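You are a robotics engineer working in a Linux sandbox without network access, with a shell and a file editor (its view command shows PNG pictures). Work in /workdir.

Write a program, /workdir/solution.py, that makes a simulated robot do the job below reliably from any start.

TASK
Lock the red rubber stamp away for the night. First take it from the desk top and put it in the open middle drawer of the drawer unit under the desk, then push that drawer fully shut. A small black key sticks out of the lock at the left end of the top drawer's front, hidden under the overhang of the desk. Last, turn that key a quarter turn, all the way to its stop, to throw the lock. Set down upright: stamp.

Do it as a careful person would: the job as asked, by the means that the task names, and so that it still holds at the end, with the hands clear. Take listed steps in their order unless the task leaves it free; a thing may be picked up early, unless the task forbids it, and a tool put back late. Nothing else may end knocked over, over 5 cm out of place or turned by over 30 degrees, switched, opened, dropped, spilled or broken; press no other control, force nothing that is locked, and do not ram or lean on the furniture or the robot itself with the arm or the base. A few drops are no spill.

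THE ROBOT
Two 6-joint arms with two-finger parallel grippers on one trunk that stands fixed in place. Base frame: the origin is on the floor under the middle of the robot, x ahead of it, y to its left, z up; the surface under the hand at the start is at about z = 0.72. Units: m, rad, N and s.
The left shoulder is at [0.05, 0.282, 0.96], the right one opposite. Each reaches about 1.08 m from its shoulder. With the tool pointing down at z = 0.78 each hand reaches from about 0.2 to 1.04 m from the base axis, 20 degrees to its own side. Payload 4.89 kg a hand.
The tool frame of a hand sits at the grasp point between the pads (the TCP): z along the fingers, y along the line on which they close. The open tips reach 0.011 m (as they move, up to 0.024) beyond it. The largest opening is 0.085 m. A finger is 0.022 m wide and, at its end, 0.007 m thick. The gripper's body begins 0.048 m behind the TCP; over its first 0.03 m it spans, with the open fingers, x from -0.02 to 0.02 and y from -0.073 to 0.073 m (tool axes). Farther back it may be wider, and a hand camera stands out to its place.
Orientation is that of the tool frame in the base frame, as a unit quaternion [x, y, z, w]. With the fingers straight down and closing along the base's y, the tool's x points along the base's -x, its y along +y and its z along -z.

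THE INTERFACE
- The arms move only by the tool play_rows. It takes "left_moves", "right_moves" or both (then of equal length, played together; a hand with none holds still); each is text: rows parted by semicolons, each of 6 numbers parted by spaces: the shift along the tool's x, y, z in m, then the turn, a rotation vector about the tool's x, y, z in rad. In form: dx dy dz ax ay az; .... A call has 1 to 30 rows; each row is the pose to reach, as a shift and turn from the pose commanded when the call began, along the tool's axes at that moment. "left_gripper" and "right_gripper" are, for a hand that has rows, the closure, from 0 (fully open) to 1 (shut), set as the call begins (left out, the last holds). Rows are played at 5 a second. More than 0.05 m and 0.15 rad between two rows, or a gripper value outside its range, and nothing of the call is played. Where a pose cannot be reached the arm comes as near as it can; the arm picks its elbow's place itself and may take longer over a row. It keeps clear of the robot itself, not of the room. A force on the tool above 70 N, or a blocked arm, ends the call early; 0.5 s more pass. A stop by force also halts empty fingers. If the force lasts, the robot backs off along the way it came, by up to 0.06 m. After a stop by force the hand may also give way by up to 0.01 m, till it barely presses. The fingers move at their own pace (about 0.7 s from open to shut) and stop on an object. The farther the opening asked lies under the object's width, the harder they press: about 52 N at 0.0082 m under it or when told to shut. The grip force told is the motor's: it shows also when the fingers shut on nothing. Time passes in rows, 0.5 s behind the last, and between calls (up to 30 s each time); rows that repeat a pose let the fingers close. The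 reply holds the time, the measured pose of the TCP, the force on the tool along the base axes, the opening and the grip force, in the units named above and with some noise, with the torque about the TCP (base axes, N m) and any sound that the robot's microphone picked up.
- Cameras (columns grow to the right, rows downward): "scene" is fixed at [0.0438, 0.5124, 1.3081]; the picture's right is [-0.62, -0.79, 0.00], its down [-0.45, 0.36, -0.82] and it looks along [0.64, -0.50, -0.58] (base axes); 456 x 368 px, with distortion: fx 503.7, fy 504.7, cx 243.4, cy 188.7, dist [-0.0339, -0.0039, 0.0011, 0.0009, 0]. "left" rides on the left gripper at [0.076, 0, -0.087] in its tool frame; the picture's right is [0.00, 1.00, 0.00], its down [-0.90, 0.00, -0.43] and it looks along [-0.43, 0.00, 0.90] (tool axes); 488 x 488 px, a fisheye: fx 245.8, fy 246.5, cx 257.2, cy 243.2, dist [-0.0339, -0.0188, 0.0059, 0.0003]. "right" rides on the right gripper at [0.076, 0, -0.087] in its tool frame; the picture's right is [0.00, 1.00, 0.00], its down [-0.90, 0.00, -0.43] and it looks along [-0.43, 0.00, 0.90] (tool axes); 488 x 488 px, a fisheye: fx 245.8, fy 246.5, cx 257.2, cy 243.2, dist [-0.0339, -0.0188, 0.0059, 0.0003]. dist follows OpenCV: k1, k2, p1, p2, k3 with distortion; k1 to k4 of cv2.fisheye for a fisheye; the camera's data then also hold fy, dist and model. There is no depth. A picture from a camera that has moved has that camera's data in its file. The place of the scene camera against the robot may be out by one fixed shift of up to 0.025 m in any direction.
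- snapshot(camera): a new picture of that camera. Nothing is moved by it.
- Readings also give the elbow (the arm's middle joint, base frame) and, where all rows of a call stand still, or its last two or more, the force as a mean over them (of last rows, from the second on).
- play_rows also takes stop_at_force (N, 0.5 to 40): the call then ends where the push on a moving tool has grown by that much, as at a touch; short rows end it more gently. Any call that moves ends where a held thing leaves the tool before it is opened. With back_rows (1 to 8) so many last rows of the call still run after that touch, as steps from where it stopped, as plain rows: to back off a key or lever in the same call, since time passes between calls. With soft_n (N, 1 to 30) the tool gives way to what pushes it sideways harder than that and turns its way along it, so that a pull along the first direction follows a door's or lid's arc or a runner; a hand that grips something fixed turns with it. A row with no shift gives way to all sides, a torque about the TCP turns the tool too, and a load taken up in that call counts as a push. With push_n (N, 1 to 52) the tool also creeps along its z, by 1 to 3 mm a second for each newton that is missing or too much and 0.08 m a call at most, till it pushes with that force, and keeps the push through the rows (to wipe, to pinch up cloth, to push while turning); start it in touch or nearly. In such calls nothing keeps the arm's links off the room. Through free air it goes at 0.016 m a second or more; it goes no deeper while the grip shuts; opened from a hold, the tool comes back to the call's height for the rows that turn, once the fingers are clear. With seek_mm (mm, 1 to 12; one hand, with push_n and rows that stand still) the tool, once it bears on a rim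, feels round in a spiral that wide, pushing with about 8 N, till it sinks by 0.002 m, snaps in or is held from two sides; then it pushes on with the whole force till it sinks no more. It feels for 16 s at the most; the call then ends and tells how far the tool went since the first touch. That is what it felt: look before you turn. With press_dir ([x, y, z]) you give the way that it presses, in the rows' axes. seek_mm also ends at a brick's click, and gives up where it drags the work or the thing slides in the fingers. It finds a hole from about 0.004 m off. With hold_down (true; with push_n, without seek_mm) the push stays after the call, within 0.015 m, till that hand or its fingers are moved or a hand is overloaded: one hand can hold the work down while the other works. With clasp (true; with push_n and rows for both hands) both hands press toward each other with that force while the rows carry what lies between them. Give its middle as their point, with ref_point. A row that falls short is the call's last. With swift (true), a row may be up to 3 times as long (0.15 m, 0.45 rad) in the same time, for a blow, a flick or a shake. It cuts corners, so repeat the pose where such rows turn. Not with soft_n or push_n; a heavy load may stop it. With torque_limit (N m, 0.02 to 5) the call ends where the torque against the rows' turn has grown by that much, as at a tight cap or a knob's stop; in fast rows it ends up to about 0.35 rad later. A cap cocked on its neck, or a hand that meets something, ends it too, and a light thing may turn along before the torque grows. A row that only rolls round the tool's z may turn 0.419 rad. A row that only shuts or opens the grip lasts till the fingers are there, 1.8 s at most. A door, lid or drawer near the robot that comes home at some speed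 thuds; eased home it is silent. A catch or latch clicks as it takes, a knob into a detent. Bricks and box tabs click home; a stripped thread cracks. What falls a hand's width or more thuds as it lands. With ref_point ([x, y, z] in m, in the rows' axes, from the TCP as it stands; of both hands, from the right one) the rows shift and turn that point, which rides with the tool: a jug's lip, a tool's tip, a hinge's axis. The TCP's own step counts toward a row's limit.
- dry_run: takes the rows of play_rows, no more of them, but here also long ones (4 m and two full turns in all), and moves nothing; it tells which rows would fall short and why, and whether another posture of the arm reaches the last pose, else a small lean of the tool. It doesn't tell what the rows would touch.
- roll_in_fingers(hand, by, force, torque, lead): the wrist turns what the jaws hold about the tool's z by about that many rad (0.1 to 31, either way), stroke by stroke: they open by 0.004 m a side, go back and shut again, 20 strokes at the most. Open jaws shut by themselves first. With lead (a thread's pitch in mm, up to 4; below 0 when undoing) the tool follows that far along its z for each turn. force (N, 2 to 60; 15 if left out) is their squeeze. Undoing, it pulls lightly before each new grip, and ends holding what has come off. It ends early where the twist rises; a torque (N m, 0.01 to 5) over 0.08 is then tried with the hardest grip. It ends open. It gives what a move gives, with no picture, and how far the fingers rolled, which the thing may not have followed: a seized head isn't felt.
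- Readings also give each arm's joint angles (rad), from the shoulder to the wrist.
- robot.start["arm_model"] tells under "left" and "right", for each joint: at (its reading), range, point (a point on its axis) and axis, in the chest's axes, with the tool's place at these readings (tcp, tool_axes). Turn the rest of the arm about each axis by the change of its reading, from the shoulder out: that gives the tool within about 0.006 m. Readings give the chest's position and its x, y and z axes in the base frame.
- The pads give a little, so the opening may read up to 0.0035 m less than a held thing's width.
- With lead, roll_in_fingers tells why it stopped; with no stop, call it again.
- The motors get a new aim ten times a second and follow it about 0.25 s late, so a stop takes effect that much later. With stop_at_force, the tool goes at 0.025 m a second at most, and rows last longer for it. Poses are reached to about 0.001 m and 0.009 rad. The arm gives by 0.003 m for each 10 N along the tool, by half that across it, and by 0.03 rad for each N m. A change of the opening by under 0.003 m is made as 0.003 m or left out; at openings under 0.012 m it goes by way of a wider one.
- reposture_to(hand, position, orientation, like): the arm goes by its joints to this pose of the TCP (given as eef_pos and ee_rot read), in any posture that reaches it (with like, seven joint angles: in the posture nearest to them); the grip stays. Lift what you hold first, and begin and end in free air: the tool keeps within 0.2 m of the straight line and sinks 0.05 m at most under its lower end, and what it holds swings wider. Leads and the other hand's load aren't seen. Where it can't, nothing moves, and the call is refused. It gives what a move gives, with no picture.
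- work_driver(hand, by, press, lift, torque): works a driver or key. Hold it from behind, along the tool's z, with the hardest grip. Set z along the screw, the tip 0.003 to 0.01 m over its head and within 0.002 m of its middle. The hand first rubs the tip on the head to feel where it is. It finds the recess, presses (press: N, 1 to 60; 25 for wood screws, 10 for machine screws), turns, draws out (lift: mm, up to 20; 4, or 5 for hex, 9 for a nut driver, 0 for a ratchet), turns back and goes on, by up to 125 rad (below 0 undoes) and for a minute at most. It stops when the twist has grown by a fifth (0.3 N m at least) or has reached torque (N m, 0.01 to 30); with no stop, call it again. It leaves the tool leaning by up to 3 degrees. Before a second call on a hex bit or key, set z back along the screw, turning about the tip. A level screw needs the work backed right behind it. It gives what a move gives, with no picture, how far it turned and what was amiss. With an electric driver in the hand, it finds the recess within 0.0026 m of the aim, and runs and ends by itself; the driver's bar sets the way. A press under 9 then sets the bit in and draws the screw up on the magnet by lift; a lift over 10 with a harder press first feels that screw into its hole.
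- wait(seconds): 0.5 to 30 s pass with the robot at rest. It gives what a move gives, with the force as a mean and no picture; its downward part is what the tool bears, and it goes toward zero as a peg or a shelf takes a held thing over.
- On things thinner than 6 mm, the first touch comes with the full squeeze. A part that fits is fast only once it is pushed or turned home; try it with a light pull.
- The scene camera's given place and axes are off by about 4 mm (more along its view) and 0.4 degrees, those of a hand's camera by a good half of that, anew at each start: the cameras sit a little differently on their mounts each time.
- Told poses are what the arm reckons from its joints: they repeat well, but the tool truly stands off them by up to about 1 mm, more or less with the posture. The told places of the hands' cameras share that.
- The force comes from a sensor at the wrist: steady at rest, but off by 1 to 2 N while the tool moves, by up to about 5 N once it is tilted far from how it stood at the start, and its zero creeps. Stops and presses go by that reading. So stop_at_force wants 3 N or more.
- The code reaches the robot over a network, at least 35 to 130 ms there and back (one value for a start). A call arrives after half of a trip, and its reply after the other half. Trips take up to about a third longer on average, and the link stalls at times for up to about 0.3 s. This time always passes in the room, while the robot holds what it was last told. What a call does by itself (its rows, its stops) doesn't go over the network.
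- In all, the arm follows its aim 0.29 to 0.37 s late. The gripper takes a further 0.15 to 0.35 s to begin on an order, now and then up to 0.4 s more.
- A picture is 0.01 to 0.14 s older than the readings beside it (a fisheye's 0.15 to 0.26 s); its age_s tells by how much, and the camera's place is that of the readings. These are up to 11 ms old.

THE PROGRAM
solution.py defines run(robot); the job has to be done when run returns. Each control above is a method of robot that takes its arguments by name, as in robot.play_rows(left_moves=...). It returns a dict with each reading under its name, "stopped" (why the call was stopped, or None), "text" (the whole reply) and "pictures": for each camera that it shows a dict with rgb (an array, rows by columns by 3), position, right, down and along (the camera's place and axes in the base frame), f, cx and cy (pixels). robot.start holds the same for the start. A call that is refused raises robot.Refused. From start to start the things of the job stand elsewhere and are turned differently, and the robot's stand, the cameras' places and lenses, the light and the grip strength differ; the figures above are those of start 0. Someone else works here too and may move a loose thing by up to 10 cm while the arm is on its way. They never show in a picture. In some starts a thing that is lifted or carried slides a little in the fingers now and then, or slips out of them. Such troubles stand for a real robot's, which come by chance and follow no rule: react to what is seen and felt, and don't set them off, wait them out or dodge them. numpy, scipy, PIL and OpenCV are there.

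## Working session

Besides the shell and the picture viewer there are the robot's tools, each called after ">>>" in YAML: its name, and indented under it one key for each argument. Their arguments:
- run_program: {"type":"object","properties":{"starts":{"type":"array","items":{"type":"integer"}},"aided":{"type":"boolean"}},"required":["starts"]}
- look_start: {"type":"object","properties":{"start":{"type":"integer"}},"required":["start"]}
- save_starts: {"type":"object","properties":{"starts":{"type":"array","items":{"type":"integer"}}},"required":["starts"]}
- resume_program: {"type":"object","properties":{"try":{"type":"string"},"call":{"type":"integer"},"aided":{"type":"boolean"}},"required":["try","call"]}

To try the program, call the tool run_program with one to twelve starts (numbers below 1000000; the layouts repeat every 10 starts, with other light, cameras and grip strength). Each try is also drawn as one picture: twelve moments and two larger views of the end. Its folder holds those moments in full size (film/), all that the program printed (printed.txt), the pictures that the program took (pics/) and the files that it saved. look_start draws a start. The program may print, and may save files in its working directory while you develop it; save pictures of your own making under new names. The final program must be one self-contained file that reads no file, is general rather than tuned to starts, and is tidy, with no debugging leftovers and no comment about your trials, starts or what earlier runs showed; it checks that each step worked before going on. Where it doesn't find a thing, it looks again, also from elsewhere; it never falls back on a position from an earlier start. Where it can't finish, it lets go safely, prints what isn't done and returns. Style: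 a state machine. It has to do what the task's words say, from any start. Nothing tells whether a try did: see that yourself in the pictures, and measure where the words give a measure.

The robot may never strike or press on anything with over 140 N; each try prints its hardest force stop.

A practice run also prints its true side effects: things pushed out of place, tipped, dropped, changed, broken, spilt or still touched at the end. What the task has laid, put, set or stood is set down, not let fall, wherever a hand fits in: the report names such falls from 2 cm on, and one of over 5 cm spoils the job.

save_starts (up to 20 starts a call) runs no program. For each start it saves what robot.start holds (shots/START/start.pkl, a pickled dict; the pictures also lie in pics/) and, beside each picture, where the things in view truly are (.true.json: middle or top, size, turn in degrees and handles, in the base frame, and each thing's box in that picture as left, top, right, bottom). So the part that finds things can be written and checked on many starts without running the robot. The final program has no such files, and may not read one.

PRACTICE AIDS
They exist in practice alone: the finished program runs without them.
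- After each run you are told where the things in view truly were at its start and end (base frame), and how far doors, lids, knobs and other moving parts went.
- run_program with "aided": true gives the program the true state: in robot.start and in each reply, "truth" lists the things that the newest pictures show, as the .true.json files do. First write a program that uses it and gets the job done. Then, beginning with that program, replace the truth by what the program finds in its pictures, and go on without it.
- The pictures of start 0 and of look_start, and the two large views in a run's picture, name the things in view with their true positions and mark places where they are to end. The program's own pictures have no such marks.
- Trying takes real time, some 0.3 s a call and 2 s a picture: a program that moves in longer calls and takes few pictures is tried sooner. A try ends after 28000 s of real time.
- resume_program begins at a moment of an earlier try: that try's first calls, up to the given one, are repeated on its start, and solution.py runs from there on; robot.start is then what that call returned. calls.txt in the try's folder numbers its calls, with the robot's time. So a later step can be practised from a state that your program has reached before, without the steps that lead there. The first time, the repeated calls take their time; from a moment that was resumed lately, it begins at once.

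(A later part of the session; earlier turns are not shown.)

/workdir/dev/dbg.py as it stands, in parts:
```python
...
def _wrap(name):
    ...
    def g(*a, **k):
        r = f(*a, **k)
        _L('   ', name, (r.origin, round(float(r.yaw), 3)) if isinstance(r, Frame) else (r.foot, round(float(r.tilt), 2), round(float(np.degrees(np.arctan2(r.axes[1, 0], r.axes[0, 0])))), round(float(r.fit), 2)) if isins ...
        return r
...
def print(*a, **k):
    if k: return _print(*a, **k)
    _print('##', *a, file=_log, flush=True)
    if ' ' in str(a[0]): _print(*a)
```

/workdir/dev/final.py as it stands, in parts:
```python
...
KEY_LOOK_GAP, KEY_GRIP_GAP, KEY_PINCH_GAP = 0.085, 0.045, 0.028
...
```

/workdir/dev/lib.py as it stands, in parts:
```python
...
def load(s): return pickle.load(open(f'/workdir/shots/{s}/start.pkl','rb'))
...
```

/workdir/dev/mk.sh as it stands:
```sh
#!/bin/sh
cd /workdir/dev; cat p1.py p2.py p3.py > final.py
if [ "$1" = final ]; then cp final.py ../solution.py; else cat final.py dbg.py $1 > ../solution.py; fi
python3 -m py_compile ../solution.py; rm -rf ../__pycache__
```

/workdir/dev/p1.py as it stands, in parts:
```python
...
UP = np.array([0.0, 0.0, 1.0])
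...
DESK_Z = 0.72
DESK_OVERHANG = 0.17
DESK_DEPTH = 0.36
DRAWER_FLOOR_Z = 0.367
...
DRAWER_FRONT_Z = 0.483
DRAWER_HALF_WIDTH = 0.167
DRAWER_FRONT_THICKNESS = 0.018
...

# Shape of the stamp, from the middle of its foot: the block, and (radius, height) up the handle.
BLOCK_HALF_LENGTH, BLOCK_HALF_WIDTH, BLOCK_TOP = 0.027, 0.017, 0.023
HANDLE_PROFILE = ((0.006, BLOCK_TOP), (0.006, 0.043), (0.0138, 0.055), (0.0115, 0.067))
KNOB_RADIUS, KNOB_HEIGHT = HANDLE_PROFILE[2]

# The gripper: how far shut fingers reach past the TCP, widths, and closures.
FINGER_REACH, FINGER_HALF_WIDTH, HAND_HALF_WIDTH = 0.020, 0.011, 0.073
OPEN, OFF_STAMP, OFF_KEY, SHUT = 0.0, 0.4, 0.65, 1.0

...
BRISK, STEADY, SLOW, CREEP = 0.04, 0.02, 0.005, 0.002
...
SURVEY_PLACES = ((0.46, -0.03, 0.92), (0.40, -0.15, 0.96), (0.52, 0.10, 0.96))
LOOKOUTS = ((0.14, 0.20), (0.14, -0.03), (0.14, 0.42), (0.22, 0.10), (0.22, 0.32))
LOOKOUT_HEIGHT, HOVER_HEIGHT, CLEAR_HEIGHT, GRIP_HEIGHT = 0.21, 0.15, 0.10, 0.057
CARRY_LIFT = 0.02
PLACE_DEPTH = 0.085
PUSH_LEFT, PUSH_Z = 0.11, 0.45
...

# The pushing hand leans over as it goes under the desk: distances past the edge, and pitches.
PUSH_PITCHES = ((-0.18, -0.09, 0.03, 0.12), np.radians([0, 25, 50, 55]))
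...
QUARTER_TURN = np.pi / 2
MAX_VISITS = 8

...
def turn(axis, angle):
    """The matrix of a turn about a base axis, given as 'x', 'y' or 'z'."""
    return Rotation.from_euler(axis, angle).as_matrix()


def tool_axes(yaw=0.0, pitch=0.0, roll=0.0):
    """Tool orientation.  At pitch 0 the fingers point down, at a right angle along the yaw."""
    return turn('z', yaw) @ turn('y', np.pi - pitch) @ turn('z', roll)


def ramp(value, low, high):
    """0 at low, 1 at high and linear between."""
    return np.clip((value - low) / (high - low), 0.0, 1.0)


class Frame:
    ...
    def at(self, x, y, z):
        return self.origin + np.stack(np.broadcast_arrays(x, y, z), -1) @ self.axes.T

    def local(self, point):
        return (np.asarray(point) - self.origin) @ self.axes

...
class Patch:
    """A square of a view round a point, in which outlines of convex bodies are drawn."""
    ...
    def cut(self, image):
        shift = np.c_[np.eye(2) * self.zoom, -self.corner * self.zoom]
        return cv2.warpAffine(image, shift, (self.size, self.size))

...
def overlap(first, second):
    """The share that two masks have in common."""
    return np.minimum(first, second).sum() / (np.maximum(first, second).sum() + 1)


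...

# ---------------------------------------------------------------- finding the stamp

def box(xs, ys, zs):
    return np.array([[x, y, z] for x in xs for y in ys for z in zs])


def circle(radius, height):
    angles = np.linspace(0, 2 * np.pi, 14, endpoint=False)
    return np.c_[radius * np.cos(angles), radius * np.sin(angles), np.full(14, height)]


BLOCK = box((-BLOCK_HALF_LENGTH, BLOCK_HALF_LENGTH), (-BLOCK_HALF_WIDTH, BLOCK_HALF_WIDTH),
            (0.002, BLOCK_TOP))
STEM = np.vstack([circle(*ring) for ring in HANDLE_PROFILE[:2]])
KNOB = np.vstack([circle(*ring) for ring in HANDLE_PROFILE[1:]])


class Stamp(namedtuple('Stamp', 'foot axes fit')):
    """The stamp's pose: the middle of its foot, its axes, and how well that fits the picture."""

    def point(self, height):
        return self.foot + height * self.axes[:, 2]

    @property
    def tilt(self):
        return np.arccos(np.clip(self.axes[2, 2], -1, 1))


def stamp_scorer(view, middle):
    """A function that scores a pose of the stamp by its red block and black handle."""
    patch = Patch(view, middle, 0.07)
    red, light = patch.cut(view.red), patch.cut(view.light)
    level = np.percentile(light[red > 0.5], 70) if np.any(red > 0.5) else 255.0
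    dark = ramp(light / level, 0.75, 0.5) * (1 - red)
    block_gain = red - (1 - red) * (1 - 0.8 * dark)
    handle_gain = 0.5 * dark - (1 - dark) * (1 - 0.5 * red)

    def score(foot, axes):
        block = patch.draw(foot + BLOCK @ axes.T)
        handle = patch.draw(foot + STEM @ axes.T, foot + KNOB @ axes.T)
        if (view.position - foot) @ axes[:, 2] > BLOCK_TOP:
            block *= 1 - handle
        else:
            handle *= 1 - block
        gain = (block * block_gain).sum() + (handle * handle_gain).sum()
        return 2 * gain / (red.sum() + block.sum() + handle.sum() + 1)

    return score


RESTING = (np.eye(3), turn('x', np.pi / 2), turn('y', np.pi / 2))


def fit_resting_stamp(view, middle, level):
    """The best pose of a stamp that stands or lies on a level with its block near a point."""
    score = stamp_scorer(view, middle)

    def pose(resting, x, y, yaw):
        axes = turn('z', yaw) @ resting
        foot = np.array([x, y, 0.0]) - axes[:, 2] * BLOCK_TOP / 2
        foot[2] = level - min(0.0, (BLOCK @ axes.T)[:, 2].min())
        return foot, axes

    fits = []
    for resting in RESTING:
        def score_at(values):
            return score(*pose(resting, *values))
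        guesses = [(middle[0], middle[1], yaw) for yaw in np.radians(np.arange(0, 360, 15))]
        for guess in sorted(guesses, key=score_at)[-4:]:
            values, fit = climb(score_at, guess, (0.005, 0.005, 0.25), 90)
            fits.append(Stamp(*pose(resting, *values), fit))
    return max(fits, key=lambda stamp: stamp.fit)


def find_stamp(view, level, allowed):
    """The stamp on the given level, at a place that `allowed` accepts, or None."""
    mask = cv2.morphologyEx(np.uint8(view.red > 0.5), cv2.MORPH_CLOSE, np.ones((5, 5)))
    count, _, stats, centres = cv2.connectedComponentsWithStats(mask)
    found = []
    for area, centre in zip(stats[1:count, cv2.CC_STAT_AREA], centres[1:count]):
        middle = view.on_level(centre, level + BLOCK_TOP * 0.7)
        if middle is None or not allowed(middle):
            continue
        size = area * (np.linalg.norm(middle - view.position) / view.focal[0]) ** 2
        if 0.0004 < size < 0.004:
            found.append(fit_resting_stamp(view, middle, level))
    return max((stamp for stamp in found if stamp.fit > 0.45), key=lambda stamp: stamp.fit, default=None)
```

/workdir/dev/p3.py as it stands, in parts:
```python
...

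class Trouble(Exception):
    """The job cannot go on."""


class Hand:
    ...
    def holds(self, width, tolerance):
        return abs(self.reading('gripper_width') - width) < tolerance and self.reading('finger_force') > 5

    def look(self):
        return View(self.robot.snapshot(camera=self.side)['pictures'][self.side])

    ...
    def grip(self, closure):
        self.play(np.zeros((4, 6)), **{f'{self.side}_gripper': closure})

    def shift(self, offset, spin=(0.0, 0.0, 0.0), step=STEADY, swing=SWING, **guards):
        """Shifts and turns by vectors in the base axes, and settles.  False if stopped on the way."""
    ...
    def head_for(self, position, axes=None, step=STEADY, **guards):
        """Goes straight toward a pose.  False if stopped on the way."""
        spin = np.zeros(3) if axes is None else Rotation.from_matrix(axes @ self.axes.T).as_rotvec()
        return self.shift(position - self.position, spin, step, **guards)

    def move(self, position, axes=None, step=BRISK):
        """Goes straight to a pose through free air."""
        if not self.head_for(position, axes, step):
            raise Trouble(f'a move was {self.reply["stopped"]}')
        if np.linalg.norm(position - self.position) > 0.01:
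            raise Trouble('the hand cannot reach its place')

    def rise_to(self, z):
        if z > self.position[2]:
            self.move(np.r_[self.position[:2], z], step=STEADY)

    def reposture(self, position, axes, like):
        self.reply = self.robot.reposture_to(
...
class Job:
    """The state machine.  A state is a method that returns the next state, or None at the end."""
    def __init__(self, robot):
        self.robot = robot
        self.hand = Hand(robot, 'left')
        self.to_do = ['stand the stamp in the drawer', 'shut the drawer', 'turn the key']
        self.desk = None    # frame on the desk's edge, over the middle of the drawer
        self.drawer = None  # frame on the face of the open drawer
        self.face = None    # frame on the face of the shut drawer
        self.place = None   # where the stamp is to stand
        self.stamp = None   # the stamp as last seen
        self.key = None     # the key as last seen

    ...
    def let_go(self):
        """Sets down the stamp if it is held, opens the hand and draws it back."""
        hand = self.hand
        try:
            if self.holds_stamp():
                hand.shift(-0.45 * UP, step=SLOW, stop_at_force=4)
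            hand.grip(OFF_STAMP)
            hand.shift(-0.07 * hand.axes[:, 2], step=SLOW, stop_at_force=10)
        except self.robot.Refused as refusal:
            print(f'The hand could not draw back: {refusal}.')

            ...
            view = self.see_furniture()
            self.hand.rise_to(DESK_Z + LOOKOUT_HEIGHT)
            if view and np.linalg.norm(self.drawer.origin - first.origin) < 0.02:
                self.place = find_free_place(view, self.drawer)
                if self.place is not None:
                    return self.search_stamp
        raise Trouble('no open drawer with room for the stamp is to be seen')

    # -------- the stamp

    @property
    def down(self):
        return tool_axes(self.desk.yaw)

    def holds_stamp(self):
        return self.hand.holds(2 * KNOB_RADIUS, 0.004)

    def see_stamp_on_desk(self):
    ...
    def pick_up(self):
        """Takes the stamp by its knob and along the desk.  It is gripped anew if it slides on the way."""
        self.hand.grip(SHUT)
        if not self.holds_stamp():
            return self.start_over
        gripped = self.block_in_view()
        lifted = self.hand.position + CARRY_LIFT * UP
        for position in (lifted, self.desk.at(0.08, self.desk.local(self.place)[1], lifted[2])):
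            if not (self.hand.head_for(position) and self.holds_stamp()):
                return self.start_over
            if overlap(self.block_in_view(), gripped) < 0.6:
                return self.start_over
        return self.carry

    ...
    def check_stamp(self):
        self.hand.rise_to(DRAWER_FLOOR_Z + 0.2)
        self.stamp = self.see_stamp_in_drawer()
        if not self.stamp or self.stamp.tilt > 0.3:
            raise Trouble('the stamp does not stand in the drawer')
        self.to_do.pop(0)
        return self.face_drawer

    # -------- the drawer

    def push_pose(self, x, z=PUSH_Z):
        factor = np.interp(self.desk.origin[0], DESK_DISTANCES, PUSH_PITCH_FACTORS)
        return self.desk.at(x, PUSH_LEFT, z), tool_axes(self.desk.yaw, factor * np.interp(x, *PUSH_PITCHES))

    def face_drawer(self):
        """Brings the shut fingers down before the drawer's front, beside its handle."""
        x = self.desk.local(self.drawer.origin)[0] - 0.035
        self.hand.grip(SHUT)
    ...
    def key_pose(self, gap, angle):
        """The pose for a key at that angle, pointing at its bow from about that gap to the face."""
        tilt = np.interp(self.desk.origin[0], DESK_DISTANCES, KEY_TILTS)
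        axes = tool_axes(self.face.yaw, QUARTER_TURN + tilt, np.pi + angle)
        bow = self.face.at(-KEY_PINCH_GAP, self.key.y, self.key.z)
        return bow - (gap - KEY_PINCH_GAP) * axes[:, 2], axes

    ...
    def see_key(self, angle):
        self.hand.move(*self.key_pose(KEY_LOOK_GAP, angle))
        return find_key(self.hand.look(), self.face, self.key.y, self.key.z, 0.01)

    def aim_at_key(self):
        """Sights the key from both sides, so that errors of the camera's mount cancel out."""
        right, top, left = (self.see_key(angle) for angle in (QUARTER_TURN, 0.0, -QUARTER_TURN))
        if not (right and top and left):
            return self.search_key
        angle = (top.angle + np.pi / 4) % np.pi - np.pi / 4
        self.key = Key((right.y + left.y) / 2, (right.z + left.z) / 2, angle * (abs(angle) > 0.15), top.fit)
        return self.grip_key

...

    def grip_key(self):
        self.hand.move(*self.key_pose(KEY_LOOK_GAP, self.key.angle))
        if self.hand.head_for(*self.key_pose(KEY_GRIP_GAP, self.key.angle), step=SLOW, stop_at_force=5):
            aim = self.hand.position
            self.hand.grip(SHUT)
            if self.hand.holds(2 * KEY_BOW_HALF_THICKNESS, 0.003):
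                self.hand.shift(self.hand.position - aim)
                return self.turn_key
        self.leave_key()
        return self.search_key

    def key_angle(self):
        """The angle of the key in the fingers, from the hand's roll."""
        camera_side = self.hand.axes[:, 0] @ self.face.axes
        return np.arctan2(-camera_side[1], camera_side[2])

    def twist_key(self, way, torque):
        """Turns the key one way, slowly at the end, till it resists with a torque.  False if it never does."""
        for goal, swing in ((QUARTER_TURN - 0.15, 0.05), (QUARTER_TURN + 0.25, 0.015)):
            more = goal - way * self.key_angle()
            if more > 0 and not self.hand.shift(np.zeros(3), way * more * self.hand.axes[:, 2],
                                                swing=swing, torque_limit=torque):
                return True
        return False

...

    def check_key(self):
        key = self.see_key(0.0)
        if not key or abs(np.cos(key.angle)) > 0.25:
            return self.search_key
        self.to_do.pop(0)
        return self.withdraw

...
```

View /workdir/z.png

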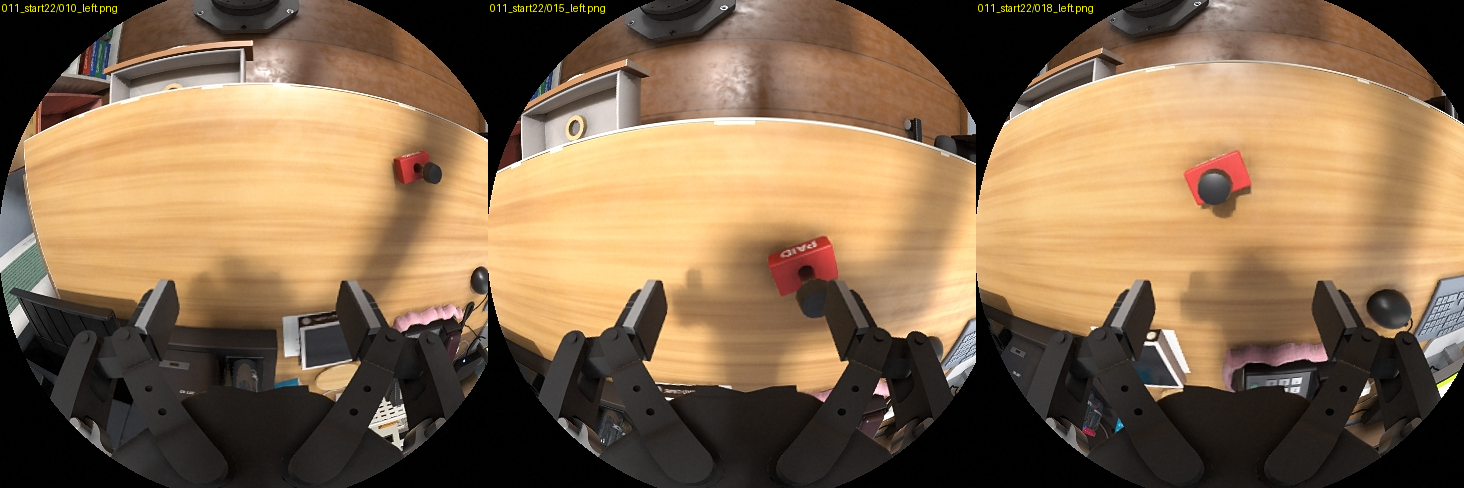

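```bash
cd /workdir/dev && python3 - <<'E'
import re
p=open('p1.py').read()
def rep(s,a,b):
    assert s.count(a)==1,(s.count(a),a)
    return s.replace(a,b)
p=rep(p,'''# Shape of the stamp, from the middle of its foot: the block, and (radius, height) up the handle.
BLOCK_HALF_LENGTH, BLOCK_HALF_WIDTH, BLOCK_TOP = 0.027, 0.017, 0.023
HANDLE_PROFILE = ((0.006, BLOCK_TOP), (0.006, 0.043), (0.0138, 0.055), (0.0115, 0.067))
KNOB_RADIUS, KNOB_HEIGHT = HANDLE_PROFILE[2]

# The gripper: how far shut fingers reach past the TCP, widths, and closures.
FINGER_REACH, FINGER_HALF_WIDTH, HAND_HALF_WIDTH = 0.020, 0.011, 0.073
''','''# Shape of the stamp, from the middle of its foot: the red block, and (radius, height) up the handle.
BLOCK_HALF_LENGTH, BLOCK_HALF_WIDTH, BLOCK_BOTTOM, BLOCK_TOP = 0.026, 0.0162, 0.0065, 0.019
HANDLE_PROFILE = ((0.0042, BLOCK_TOP), (0.0042, 0.050), (0.013, 0.0525), (0.0093, 0.067))
BLOCK_MIDDLE = (BLOCK_BOTTOM + BLOCK_TOP) / 2
KNOB_WIDTH, KNOB_HEIGHT = 0.0275, 0.055

# The hand: how far shut fingers reach past the TCP, widths, the wrist's yaws, and closures.
FINGER_REACH, FINGER_HALF_WIDTH, HAND_HALF_WIDTH, WRIST_RADIUS = 0.020, 0.011, 0.073, 0.075
LEAST_YAW, MOST_YAW = -3.1, 2.1
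''')
p=rep(p,'''LOOKOUTS = ((0.14, 0.20), (0.14, -0.03), (0.14, 0.42), (0.22, 0.10), (0.22, 0.32))
LOOKOUT_HEIGHT, HOVER_HEIGHT, CLEAR_HEIGHT, GRIP_HEIGHT = 0.21, 0.15, 0.10, 0.057
CARRY_LIFT = 0.02
''','''LOOKOUTS = {DESK_Z: ((0.14, 0.20), (0.14, -0.03), (0.14, 0.42), (0.22, 0.10), (0.22, 0.32)),
            DRAWER_FLOOR_Z: ((-0.08, 0.0), (-0.08, -0.09), (-0.08, 0.09), (-0.12, 0.0))}
LOOKOUT_HEIGHT, HOVER_HEIGHT, CLEAR_HEIGHT = 0.21, 0.15, 0.10
GRIP_HEIGHT, LYING_GRIP_HEIGHT = 0.057, 0.028
CARRY_LIFT = 0.02
EDGE_BERTH = 0.12
''')
p=rep(p,'''# The pushing hand leans over''','''# A fallen stamp is stood up near the desk's edge, with its handle laid to the right.
RIGHTING_PLACE, RIGHTING_YAW = (0.07, 0.30), -np.pi / 2

# The pushing hand leans over''')
p=rep(p,'MAX_VISITS = 8','MAX_VISITS = 15')
p=rep(p,'''def ramp(value''','''def yaw_of(vector):
    return np.arctan2(vector[1], vector[0])


def box(xs, ys, zs):
    return np.array([[x, y, z] for x in xs for y in ys for z in zs])


def circle(radius, height):
    angles = np.linspace(0, 2 * np.pi, 14, endpoint=False)
    return np.c_[radius * np.cos(angles), radius * np.sin(angles), np.full(14, height)]


def ramp(value''')
i=p.index('# ---------------------------------------------------------------- finding the stamp')
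j=p.index('def stamp_scorer')
p=p[:i]+'''# ---------------------------------------------------------------- finding the stamp

BLOCK = box((-BLOCK_HALF_LENGTH, BLOCK_HALF_LENGTH), (-BLOCK_HALF_WIDTH, BLOCK_HALF_WIDTH),
            (BLOCK_BOTTOM, BLOCK_TOP))
STEM = np.vstack([circle(*ring) for ring in HANDLE_PROFILE[:2]])
KNOB = np.vstack([circle(*ring) for ring in HANDLE_PROFILE[1:]])
RESTING = (np.eye(3), turn('x', np.pi / 2), turn('y', np.pi / 2))


class Stamp(namedtuple('Stamp', 'foot axes level fit')):
    """The middle of the stamp's foot, its axes, the level it rests on, and how well that fits the picture."""

    @property
    def handle(self):
        return self.axes[:, 2]

    @property
    def upright(self):
        return self.handle[2] > 0.9

    @property
    def pinch(self):
        """Where the TCP goes to take it by the knob."""
        knob = self.foot + KNOB_HEIGHT * self.handle
        return np.r_[knob[:2], self.level + (GRIP_HEIGHT if self.upright else LYING_GRIP_HEIGHT)]


'''+p[j:]
p=rep(p,'''RESTING = (np.eye(3), turn('x', np.pi / 2), turn('y', np.pi / 2))


def fit_resting''','def fit_resting')
p=rep(p,'axes[:, 2] * BLOCK_TOP / 2','axes[:, 2] * BLOCK_MIDDLE')
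p=rep(p,'Stamp(*pose(resting, *values), fit)','Stamp(*pose(resting, *values), level, fit)')
p=rep(p,'level + BLOCK_TOP * 0.7','level + BLOCK_HALF_WIDTH')
open('p1.py','w').write(p)

q=open('p3.py').read()
q=rep(q,'''class Trouble(Exception)''','''# Corners of the fingers, the gripper's body and the camera, in the tool's axes.
HAND_OUTLINE = np.vstack([box((-FINGER_HALF_WIDTH, FINGER_HALF_WIDTH), (-0.05, 0.05), (FINGER_REACH,)),
                          box((-0.02, 0.02), (-HAND_HALF_WIDTH, HAND_HALF_WIDTH), (-0.048,)),
                          box((0.06, 0.10), (-0.022, 0.022), (-0.075,))])


def level_under(position):
    return DESK_Z if position[2] > DESK_Z else DRAWER_FLOOR_Z


def backed_off(position, axes, z):
    """The point at a height on the line along the fingers."""
    return position + axes[:, 2] * (z - position[2]) / axes[2, 2]


class Trouble(Exception)''')
q=rep(q,'''    def rise_to(self, z):
        if z > self.position[2]:
            self.move(np.r_[self.position[:2], z], step=STEADY)
''','''    def rise_to(self, z):
        """Draws back along the fingers, if the hand is lower than that."""
        if z > self.position[2] + 0.003:
            self.move(backed_off(self.position, self.axes, z), step=STEADY)
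''')
q=rep(q,'''        self.stamp = None   # the stamp as last seen
''','''        self.stamp = None   # the stamp as last seen
''')
q=rep(q,'''        hand = self.hand
        try:
            if self.holds_stamp():
                hand.shift(-0.45 * UP, step=SLOW, stop_at_force=4)
            hand.grip(OFF_STAMP)
            hand.shift(-0.07 * hand.axes[:, 2], step=SLOW, stop_at_force=10)
''','''        try:
            self.put_down()
            self.hand.shift(-0.07 * self.hand.axes[:, 2], step=SLOW, stop_at_force=10)
''')
i=q.index('    # -------- the stamp\n'); j=q.index('    # -------- the drawer\n')
q=q[:i]+'''    # -------- getting to the stamp

    @property
    def down(self):
        return tool_axes(self.desk.yaw)

    def way_round_edge(self, position):
        """The poses to go through, if the desk's edge lies between the hand and a position."""
        level, hand = level_under(self.hand.position), self.hand
        if level == level_under(position):
            return []
        clear = max(hand.position[2], level + HOVER_HEIGHT)
        return [(backed_off(hand.position, hand.axes, clear), hand.axes),
                (self.desk.at(-EDGE_BERTH, 0.0, level + LOOKOUT_HEIGHT), self.down),
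                (self.desk.at(-EDGE_BERTH, 0.0, position[2]), self.down)]

    def travel(self, position, axes):
        """Takes the empty hand to a pose high over the desk or the drawer's floor."""
        self.hand.rise_to(level_under(self.hand.position) + HOVER_HEIGHT)
        for pose in self.way_round_edge(position) + [(position, axes)]:
            self.hand.move(*pose)

    def see_stamp(self):
        """Looks for the stamp on the level under the hand."""
        level = level_under(self.hand.position)

        def allowed(point):
            x, y, _ = self.desk.local(point)
            if level == DESK_Z:
                return 0.0 < x < DESK_DEPTH and -0.25 < y < 0.7
            return self.drawer.local(point)[0] > 0.0 and x < DESK_OVERHANG and abs(y) < DRAWER_HALF_WIDTH

        self.stamp = find_stamp(self.hand.look(), level, allowed)
        return self.stamp

    def look_round(self, level):
        """Looks for the stamp on a level from one place after another."""
        for x, y in LOOKOUTS[level]:
            self.travel(self.desk.at(x, y, level + LOOKOUT_HEIGHT), self.down)
            if self.see_stamp():
                return True
        return False

    def search_stamp(self):
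        here = level_under(self.hand.position)
        if any(self.look_round(level) for level in sorted(LOOKOUTS, key=lambda level: level != here)):
            return self.hover
        raise Trouble('the stamp is not to be seen')

    def lies_ready(self):
        """Whether the fallen stamp lies so that the hand has room to stand it up."""
        x, y, _ = self.desk.local(self.stamp.pinch)
        return (self.stamp.level == DESK_Z and np.hypot(x - RIGHTING_PLACE[0], y - RIGHTING_PLACE[1]) < 0.06
                and abs(yaw_of(self.stamp.handle @ self.desk.axes) - RIGHTING_YAW) < 0.4)

    def grip_axes(self):
        """The hand's axes for taking the stamp, clear of the drawer's walls and the desk, or None."""
        along = yaw_of(self.stamp.handle)
        if self.stamp.upright:
            yaws = self.desk.yaw + np.array([0.0, -QUARTER_TURN, QUARTER_TURN])
        elif self.lies_ready():
            return tool_axes(along, -QUARTER_TURN / 2)
        else:
            yaws = [yaw for yaw in sorted(along + np.pi * np.arange(-1, 2), key=abs) if LEAST_YAW < yaw < MOST_YAW]
        if self.stamp.level == DESK_Z:
            return tool_axes(yaws[0])
        under_desk = max(0.0, self.desk.local(self.stamp.pinch)[0] + WRIST_RADIUS)
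        lean = np.arctan2(under_desk, 0.28)
        for yaw in yaws:
            axes = tool_axes(self.desk.yaw, lean) @ self.down.T @ tool_axes(yaw)
            x, y, z = self.drawer.local(self.stamp.pinch + HAND_OUTLINE @ axes.T).T
            inside = (x > DRAWER_FRONT_THICKNESS) & (abs(y) < DRAWER_HALF_WIDTH)
            if lean < 0.4 and np.all(inside | (z > DRAWER_FRONT_Z)):
                return axes
        return None

    def stamp_stays(self, tolerance):
        """Looks at the stamp anew, since it may have been moved."""
        before = self.stamp
        return self.see_stamp() and np.linalg.norm(self.stamp.pinch - before.pinch) < tolerance

    def hover(self):
        """Aims the open hand at the stamp's knob from high over it."""
        if not self.stamp:
            return self.search_stamp
        axes = self.grip_axes()
        if axes is None and self.stamp.upright:
            print('The stamp slipped, and stands in the drawer where the hand does not fit.')
            return self.check_stamp
        if axes is None:
            raise Trouble('the stamp has fallen where the hand does not fit')
        self.travel(backed_off(self.stamp.pinch, axes, self.stamp.level + HOVER_HEIGHT), axes)
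        return self.reach_down if self.stamp_stays(0.015) else self.hover

    def reach_down(self):
        """Brings the fingers down round the knob, in two stages with a look after each."""
        for z in (self.stamp.level + CLEAR_HEIGHT, self.stamp.pinch[2]):
            aim = backed_off(self.stamp.pinch, self.hand.axes, z)
            free = self.hand.head_for(aim, step=SLOW, stop_at_force=5)
            if not (self.stamp_stays(0.005) and free):
                return self.hover
        return self.take_hold

    # -------- handling the stamp

    def holds_stamp(self):
        return self.hand.holds(KNOB_WIDTH, 0.004)

    def carry_through(self, *poses):
        """Takes the stamp from pose to pose.  False if it is lost or the hand is stopped."""
        return all(self.hand.head_for(*pose) and self.holds_stamp() for pose in poses)

    def put_down(self):
        """Lowers the stamp, if it is held, till it is borne, and opens.  False if it was lost before."""
        if self.holds_stamp():
            self.hand.head_for(np.r_[self.hand.position[:2], DRAWER_FLOOR_Z], step=CREEP, stop_at_force=4)
        held = self.holds_stamp()
        self.hand.grip(OFF_STAMP)
        return held

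    def start_over(self):
        """Puts the stamp down, draws the hand off it and looks how it rests."""
        self.put_down()
        self.hand.rise_to(level_under(self.hand.position) + HOVER_HEIGHT)
        self.see_stamp()
        return self.hover

    def take_hold(self):
        self.hand.grip(SHUT)
        if not self.holds_stamp():
            return self.start_over
        if self.stamp.upright:
            return self.lift if self.stamp.level == DESK_Z else self.reseat
        return self.stand_up if self.lies_ready() else self.lay_ready

    def lay_ready(self):
        """Lays the fallen stamp where the hand has room to stand it up."""
        spin = turn('z', RIGHTING_YAW - yaw_of(self.stamp.handle @ self.desk.axes))
        end = self.desk.at(*RIGHTING_PLACE, DESK_Z + GRIP_HEIGHT)
        self.carry_through((self.hand.position + CARRY_LIFT * UP, None), *self.way_round_edge(end),
                           (end, spin @ self.hand.axes))
        return self.start_over

    def stand_up(self):
        """Lifts the fallen stamp and swings the hand through a right angle."""
        raised = self.hand.position + 0.05 * UP
        self.carry_through((raised, None), (raised, tool_axes(yaw_of(self.stamp.handle), QUARTER_TURN / 2)))
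        return self.start_over

    def reseat(self):
        """Lifts a stamp that has slipped into the drawer, to set it down properly."""
        return self.set_down if self.carry_through((self.hand.position + CARRY_LIFT * UP, None)) else self.start_over

    def block_in_view(self):
        """Where the block of the held stamp shows in the hand's picture."""
        view = self.hand.look()
        block = self.hand.position + (GRIP_HEIGHT - BLOCK_MIDDLE) * self.hand.axes[:, 2]
        return Patch(view, block, 0.05).cut(view.red)

    def lift(self):
        """Takes the stamp along the desk to its edge.  It is gripped anew if it slides on the way."""
        gripped = self.block_in_view()
        lifted = self.hand.position + CARRY_LIFT * UP
        for position in (lifted, self.desk.at(0.08, self.desk.local(self.place)[1], lifted[2])):
            if not self.carry_through((position, None)) or overlap(self.block_in_view(), gripped) < 0.6:
                return self.start_over
        return self.carry

    def carry(self):
        """Takes the stamp out over the drawer and down to just above its floor."""
        heights = (self.hand.position[2] - DRAWER_FLOOR_Z, GRIP_HEIGHT + 0.04)
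        arrived = self.carry_through(*((self.place + height * UP, None) for height in heights))
        return self.set_down if arrived else self.start_over

    def set_down(self):
        return self.check_stamp if self.put_down() else self.start_over

    def check_stamp(self):
        """Sees that the stamp stands in the drawer."""
        self.hand.rise_to(DRAWER_FLOOR_Z + HOVER_HEIGHT)
        if not ((self.see_stamp() or self.look_round(DRAWER_FLOOR_Z)) and self.stamp.upright):
            return self.hover
        self.to_do.pop(0)
        return self.face_drawer

'''+q[j:]
q=rep(q,'''        self.hand.grip(SHUT)
        self.hand.move(*self.push_pose(x, DRAWER_FRONT_Z + 0.08))
''','''        self.travel(*self.push_pose(x, DRAWER_FRONT_Z + 0.08))
        self.hand.grip(SHUT)
''')
q=rep(q,'''        angle = (top.angle + np.pi / 4) % np.pi - np.pi / 4
''','''        edge_on = top if abs(np.cos(top.angle)) > abs(np.sin(top.angle)) else left
        angle = (edge_on.angle + np.pi / 4) % np.pi - np.pi / 4
''')
q=rep(q,'''    def grip_key(self):
''','''    def grip_key(self):
        """Pinches the bow, and follows where it pulls the hand so that the key is not strained."""
''')
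q=rep(q,'''    def check_key(self):
        key = self.see_key(0.0)
''','''    def check_key(self):
        """Sees from the side, where the bow shows its edge, that the key has stayed level."""
        key = self.see_key(-QUARTER_TURN)
''')
open('p3.py','w').write(q)
d=open('dbg.py').read()
d=rep(d,"round(float(r.tilt), 2)","'up' if r.upright else ('LYING', r.pinch, round(float(np.degrees(yaw_of(r.handle)))))")
open('dbg.py','w').write(d)
E
./mk.sh; grep -n "see_key" p3.py
```

```text
416:    def see_key(self, angle):
422:        right, top, left = (self.see_key(angle) for angle in (QUARTER_TURN, 0.0, -QUARTER_TURN))
472:        key = self.see_key(-QUARTER_TURN)
```

```bash
cd /workdir/dev && python3 - <<'E'
def rep(s,a,b):
    assert s.count(a)==1,(s.count(a),a)
    return s.replace(a,b)
q=open('p3.py').read()
q=rep(q,'''# Corners of the fingers, the gripper's body and the camera, in the tool's axes.
HAND_OUTLINE = np.vstack([box((-FINGER_HALF_WIDTH, FINGER_HALF_WIDTH), (-0.05, 0.05), (FINGER_REACH,)),
                          box((-0.02, 0.02), (-HAND_HALF_WIDTH, HAND_HALF_WIDTH), (-0.048,)),
''','''# Corners of the gripper's body and of the camera, in the tool's axes.
HAND_OUTLINE = np.vstack([box((-0.02, 0.02), (-HAND_HALF_WIDTH, HAND_HALF_WIDTH), (-0.048,)),
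''')
q=rep(q,'''    def see_key(self, angle):
        self.hand.move(*self.key_pose(KEY_LOOK_GAP, angle))
''','''    def roll(self):
        """The angle of a key that would lie flat between the fingers."""
        camera_side = self.hand.axes[:, 0] @ self.face.axes
        return np.arctan2(-camera_side[1], camera_side[2])

    def face_key(self, angle):
        """Points the hand at the key from a short way off.  Its camera passes over the top."""
        if abs(angle - self.roll()) > 2.5:
            self.hand.move(*self.key_pose(KEY_LOOK_GAP, 0.0))
        self.hand.move(*self.key_pose(KEY_LOOK_GAP, angle))

    def see_key(self, angle):
        self.face_key(angle)
''')
q=rep(q,'''        self.hand.move(*self.key_pose(KEY_LOOK_GAP, self.key.angle))
''','''        self.face_key(self.key.angle)
''')
q=rep(q,'''    def key_angle(self):
        """The angle of the key in the fingers, from the hand's roll."""
        camera_side = self.hand.axes[:, 0] @ self.face.axes
        return np.arctan2(-camera_side[1], camera_side[2])

''','')
q=q.replace('self.key_angle()','self.roll()')
open('p3.py','w').write(q)
E
cat > ex5.py <<'E'

# ---- DEV fault injection
_MODES = 'topple,high,tilt_in,topple2,low,edge'.split(',')
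def run(robot):
    job = Job(robot); h = job.hand
    seed = int(abs(robot.start['left_eef_pos'][0]) * 1e4) + int(robot.start['pictures']['left']['f'] * 10)
    rng = np.random.default_rng(seed); mode = _MODES[seed % len(_MODES)]
    real = job.carry; done = []
    def carry():
        if done: return real()
        done.append(1); print('INJECT ' + mode)
        yaw = rng.uniform(-1.5, 1.5)
        if mode.startswith('topple'):
            h.move(job.desk.at(rng.uniform(.1, .18), rng.uniform(0, .35), DESK_Z + .1), tool_axes(yaw))
            h.move(h.position - .04 * UP, tool_axes(yaw, rng.choice([-1.0, .85])))
            h.grip(OFF_STAMP); h.rise_to(DESK_Z + .15); h.move(h.position, job.down)
            return job.start_over
        if mode == 'edge':
            h.move(job.desk.at(-.05, job.desk.local(job.place)[1], h.position[2]))
        else:
            h.move(np.r_[job.place[:2], h.position[2]])
            if mode == 'low': h.move(job.place + .15 * UP)
            if mode == 'tilt_in':
                h.move(job.drawer.at(.09, 0.05, DRAWER_FLOOR_Z + .19)); h.move(h.position, tool_axes(-1.3 * rng.choice([-1, 1]), -.6))
                h.grip(OFF_STAMP); h.move(h.position, job.down)
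        h.grip(OFF_STAMP)
        return job.start_over
    job.carry = carry
    job.face_drawer = lambda: None
    job.run()
E
./mk.sh ex5.py; python3 - <<'E'
import sys; sys.path.insert(0,'/workdir/dev')
from lib import load
M='topple,high,tilt_in,topple2,low,edge'.split(',')
for s in range(20):
    st=load(s); seed=int(abs(st['left_eef_pos'][0])*1e4)+int(st['pictures']['left']['f']*10); print(s,M[seed%6],end='; ')
E
```

```text
0 tilt_in; 1 topple; 2 edge; 3 high; 4 low; 5 low; 6 topple2; 7 low; 8 tilt_in; 9 high; 10 low; 11 low; 12 topple2; 13 edge; 14 low; 15 edge; 16 edge; 17 tilt_in; 18 tilt_in; 19 edge; 
```

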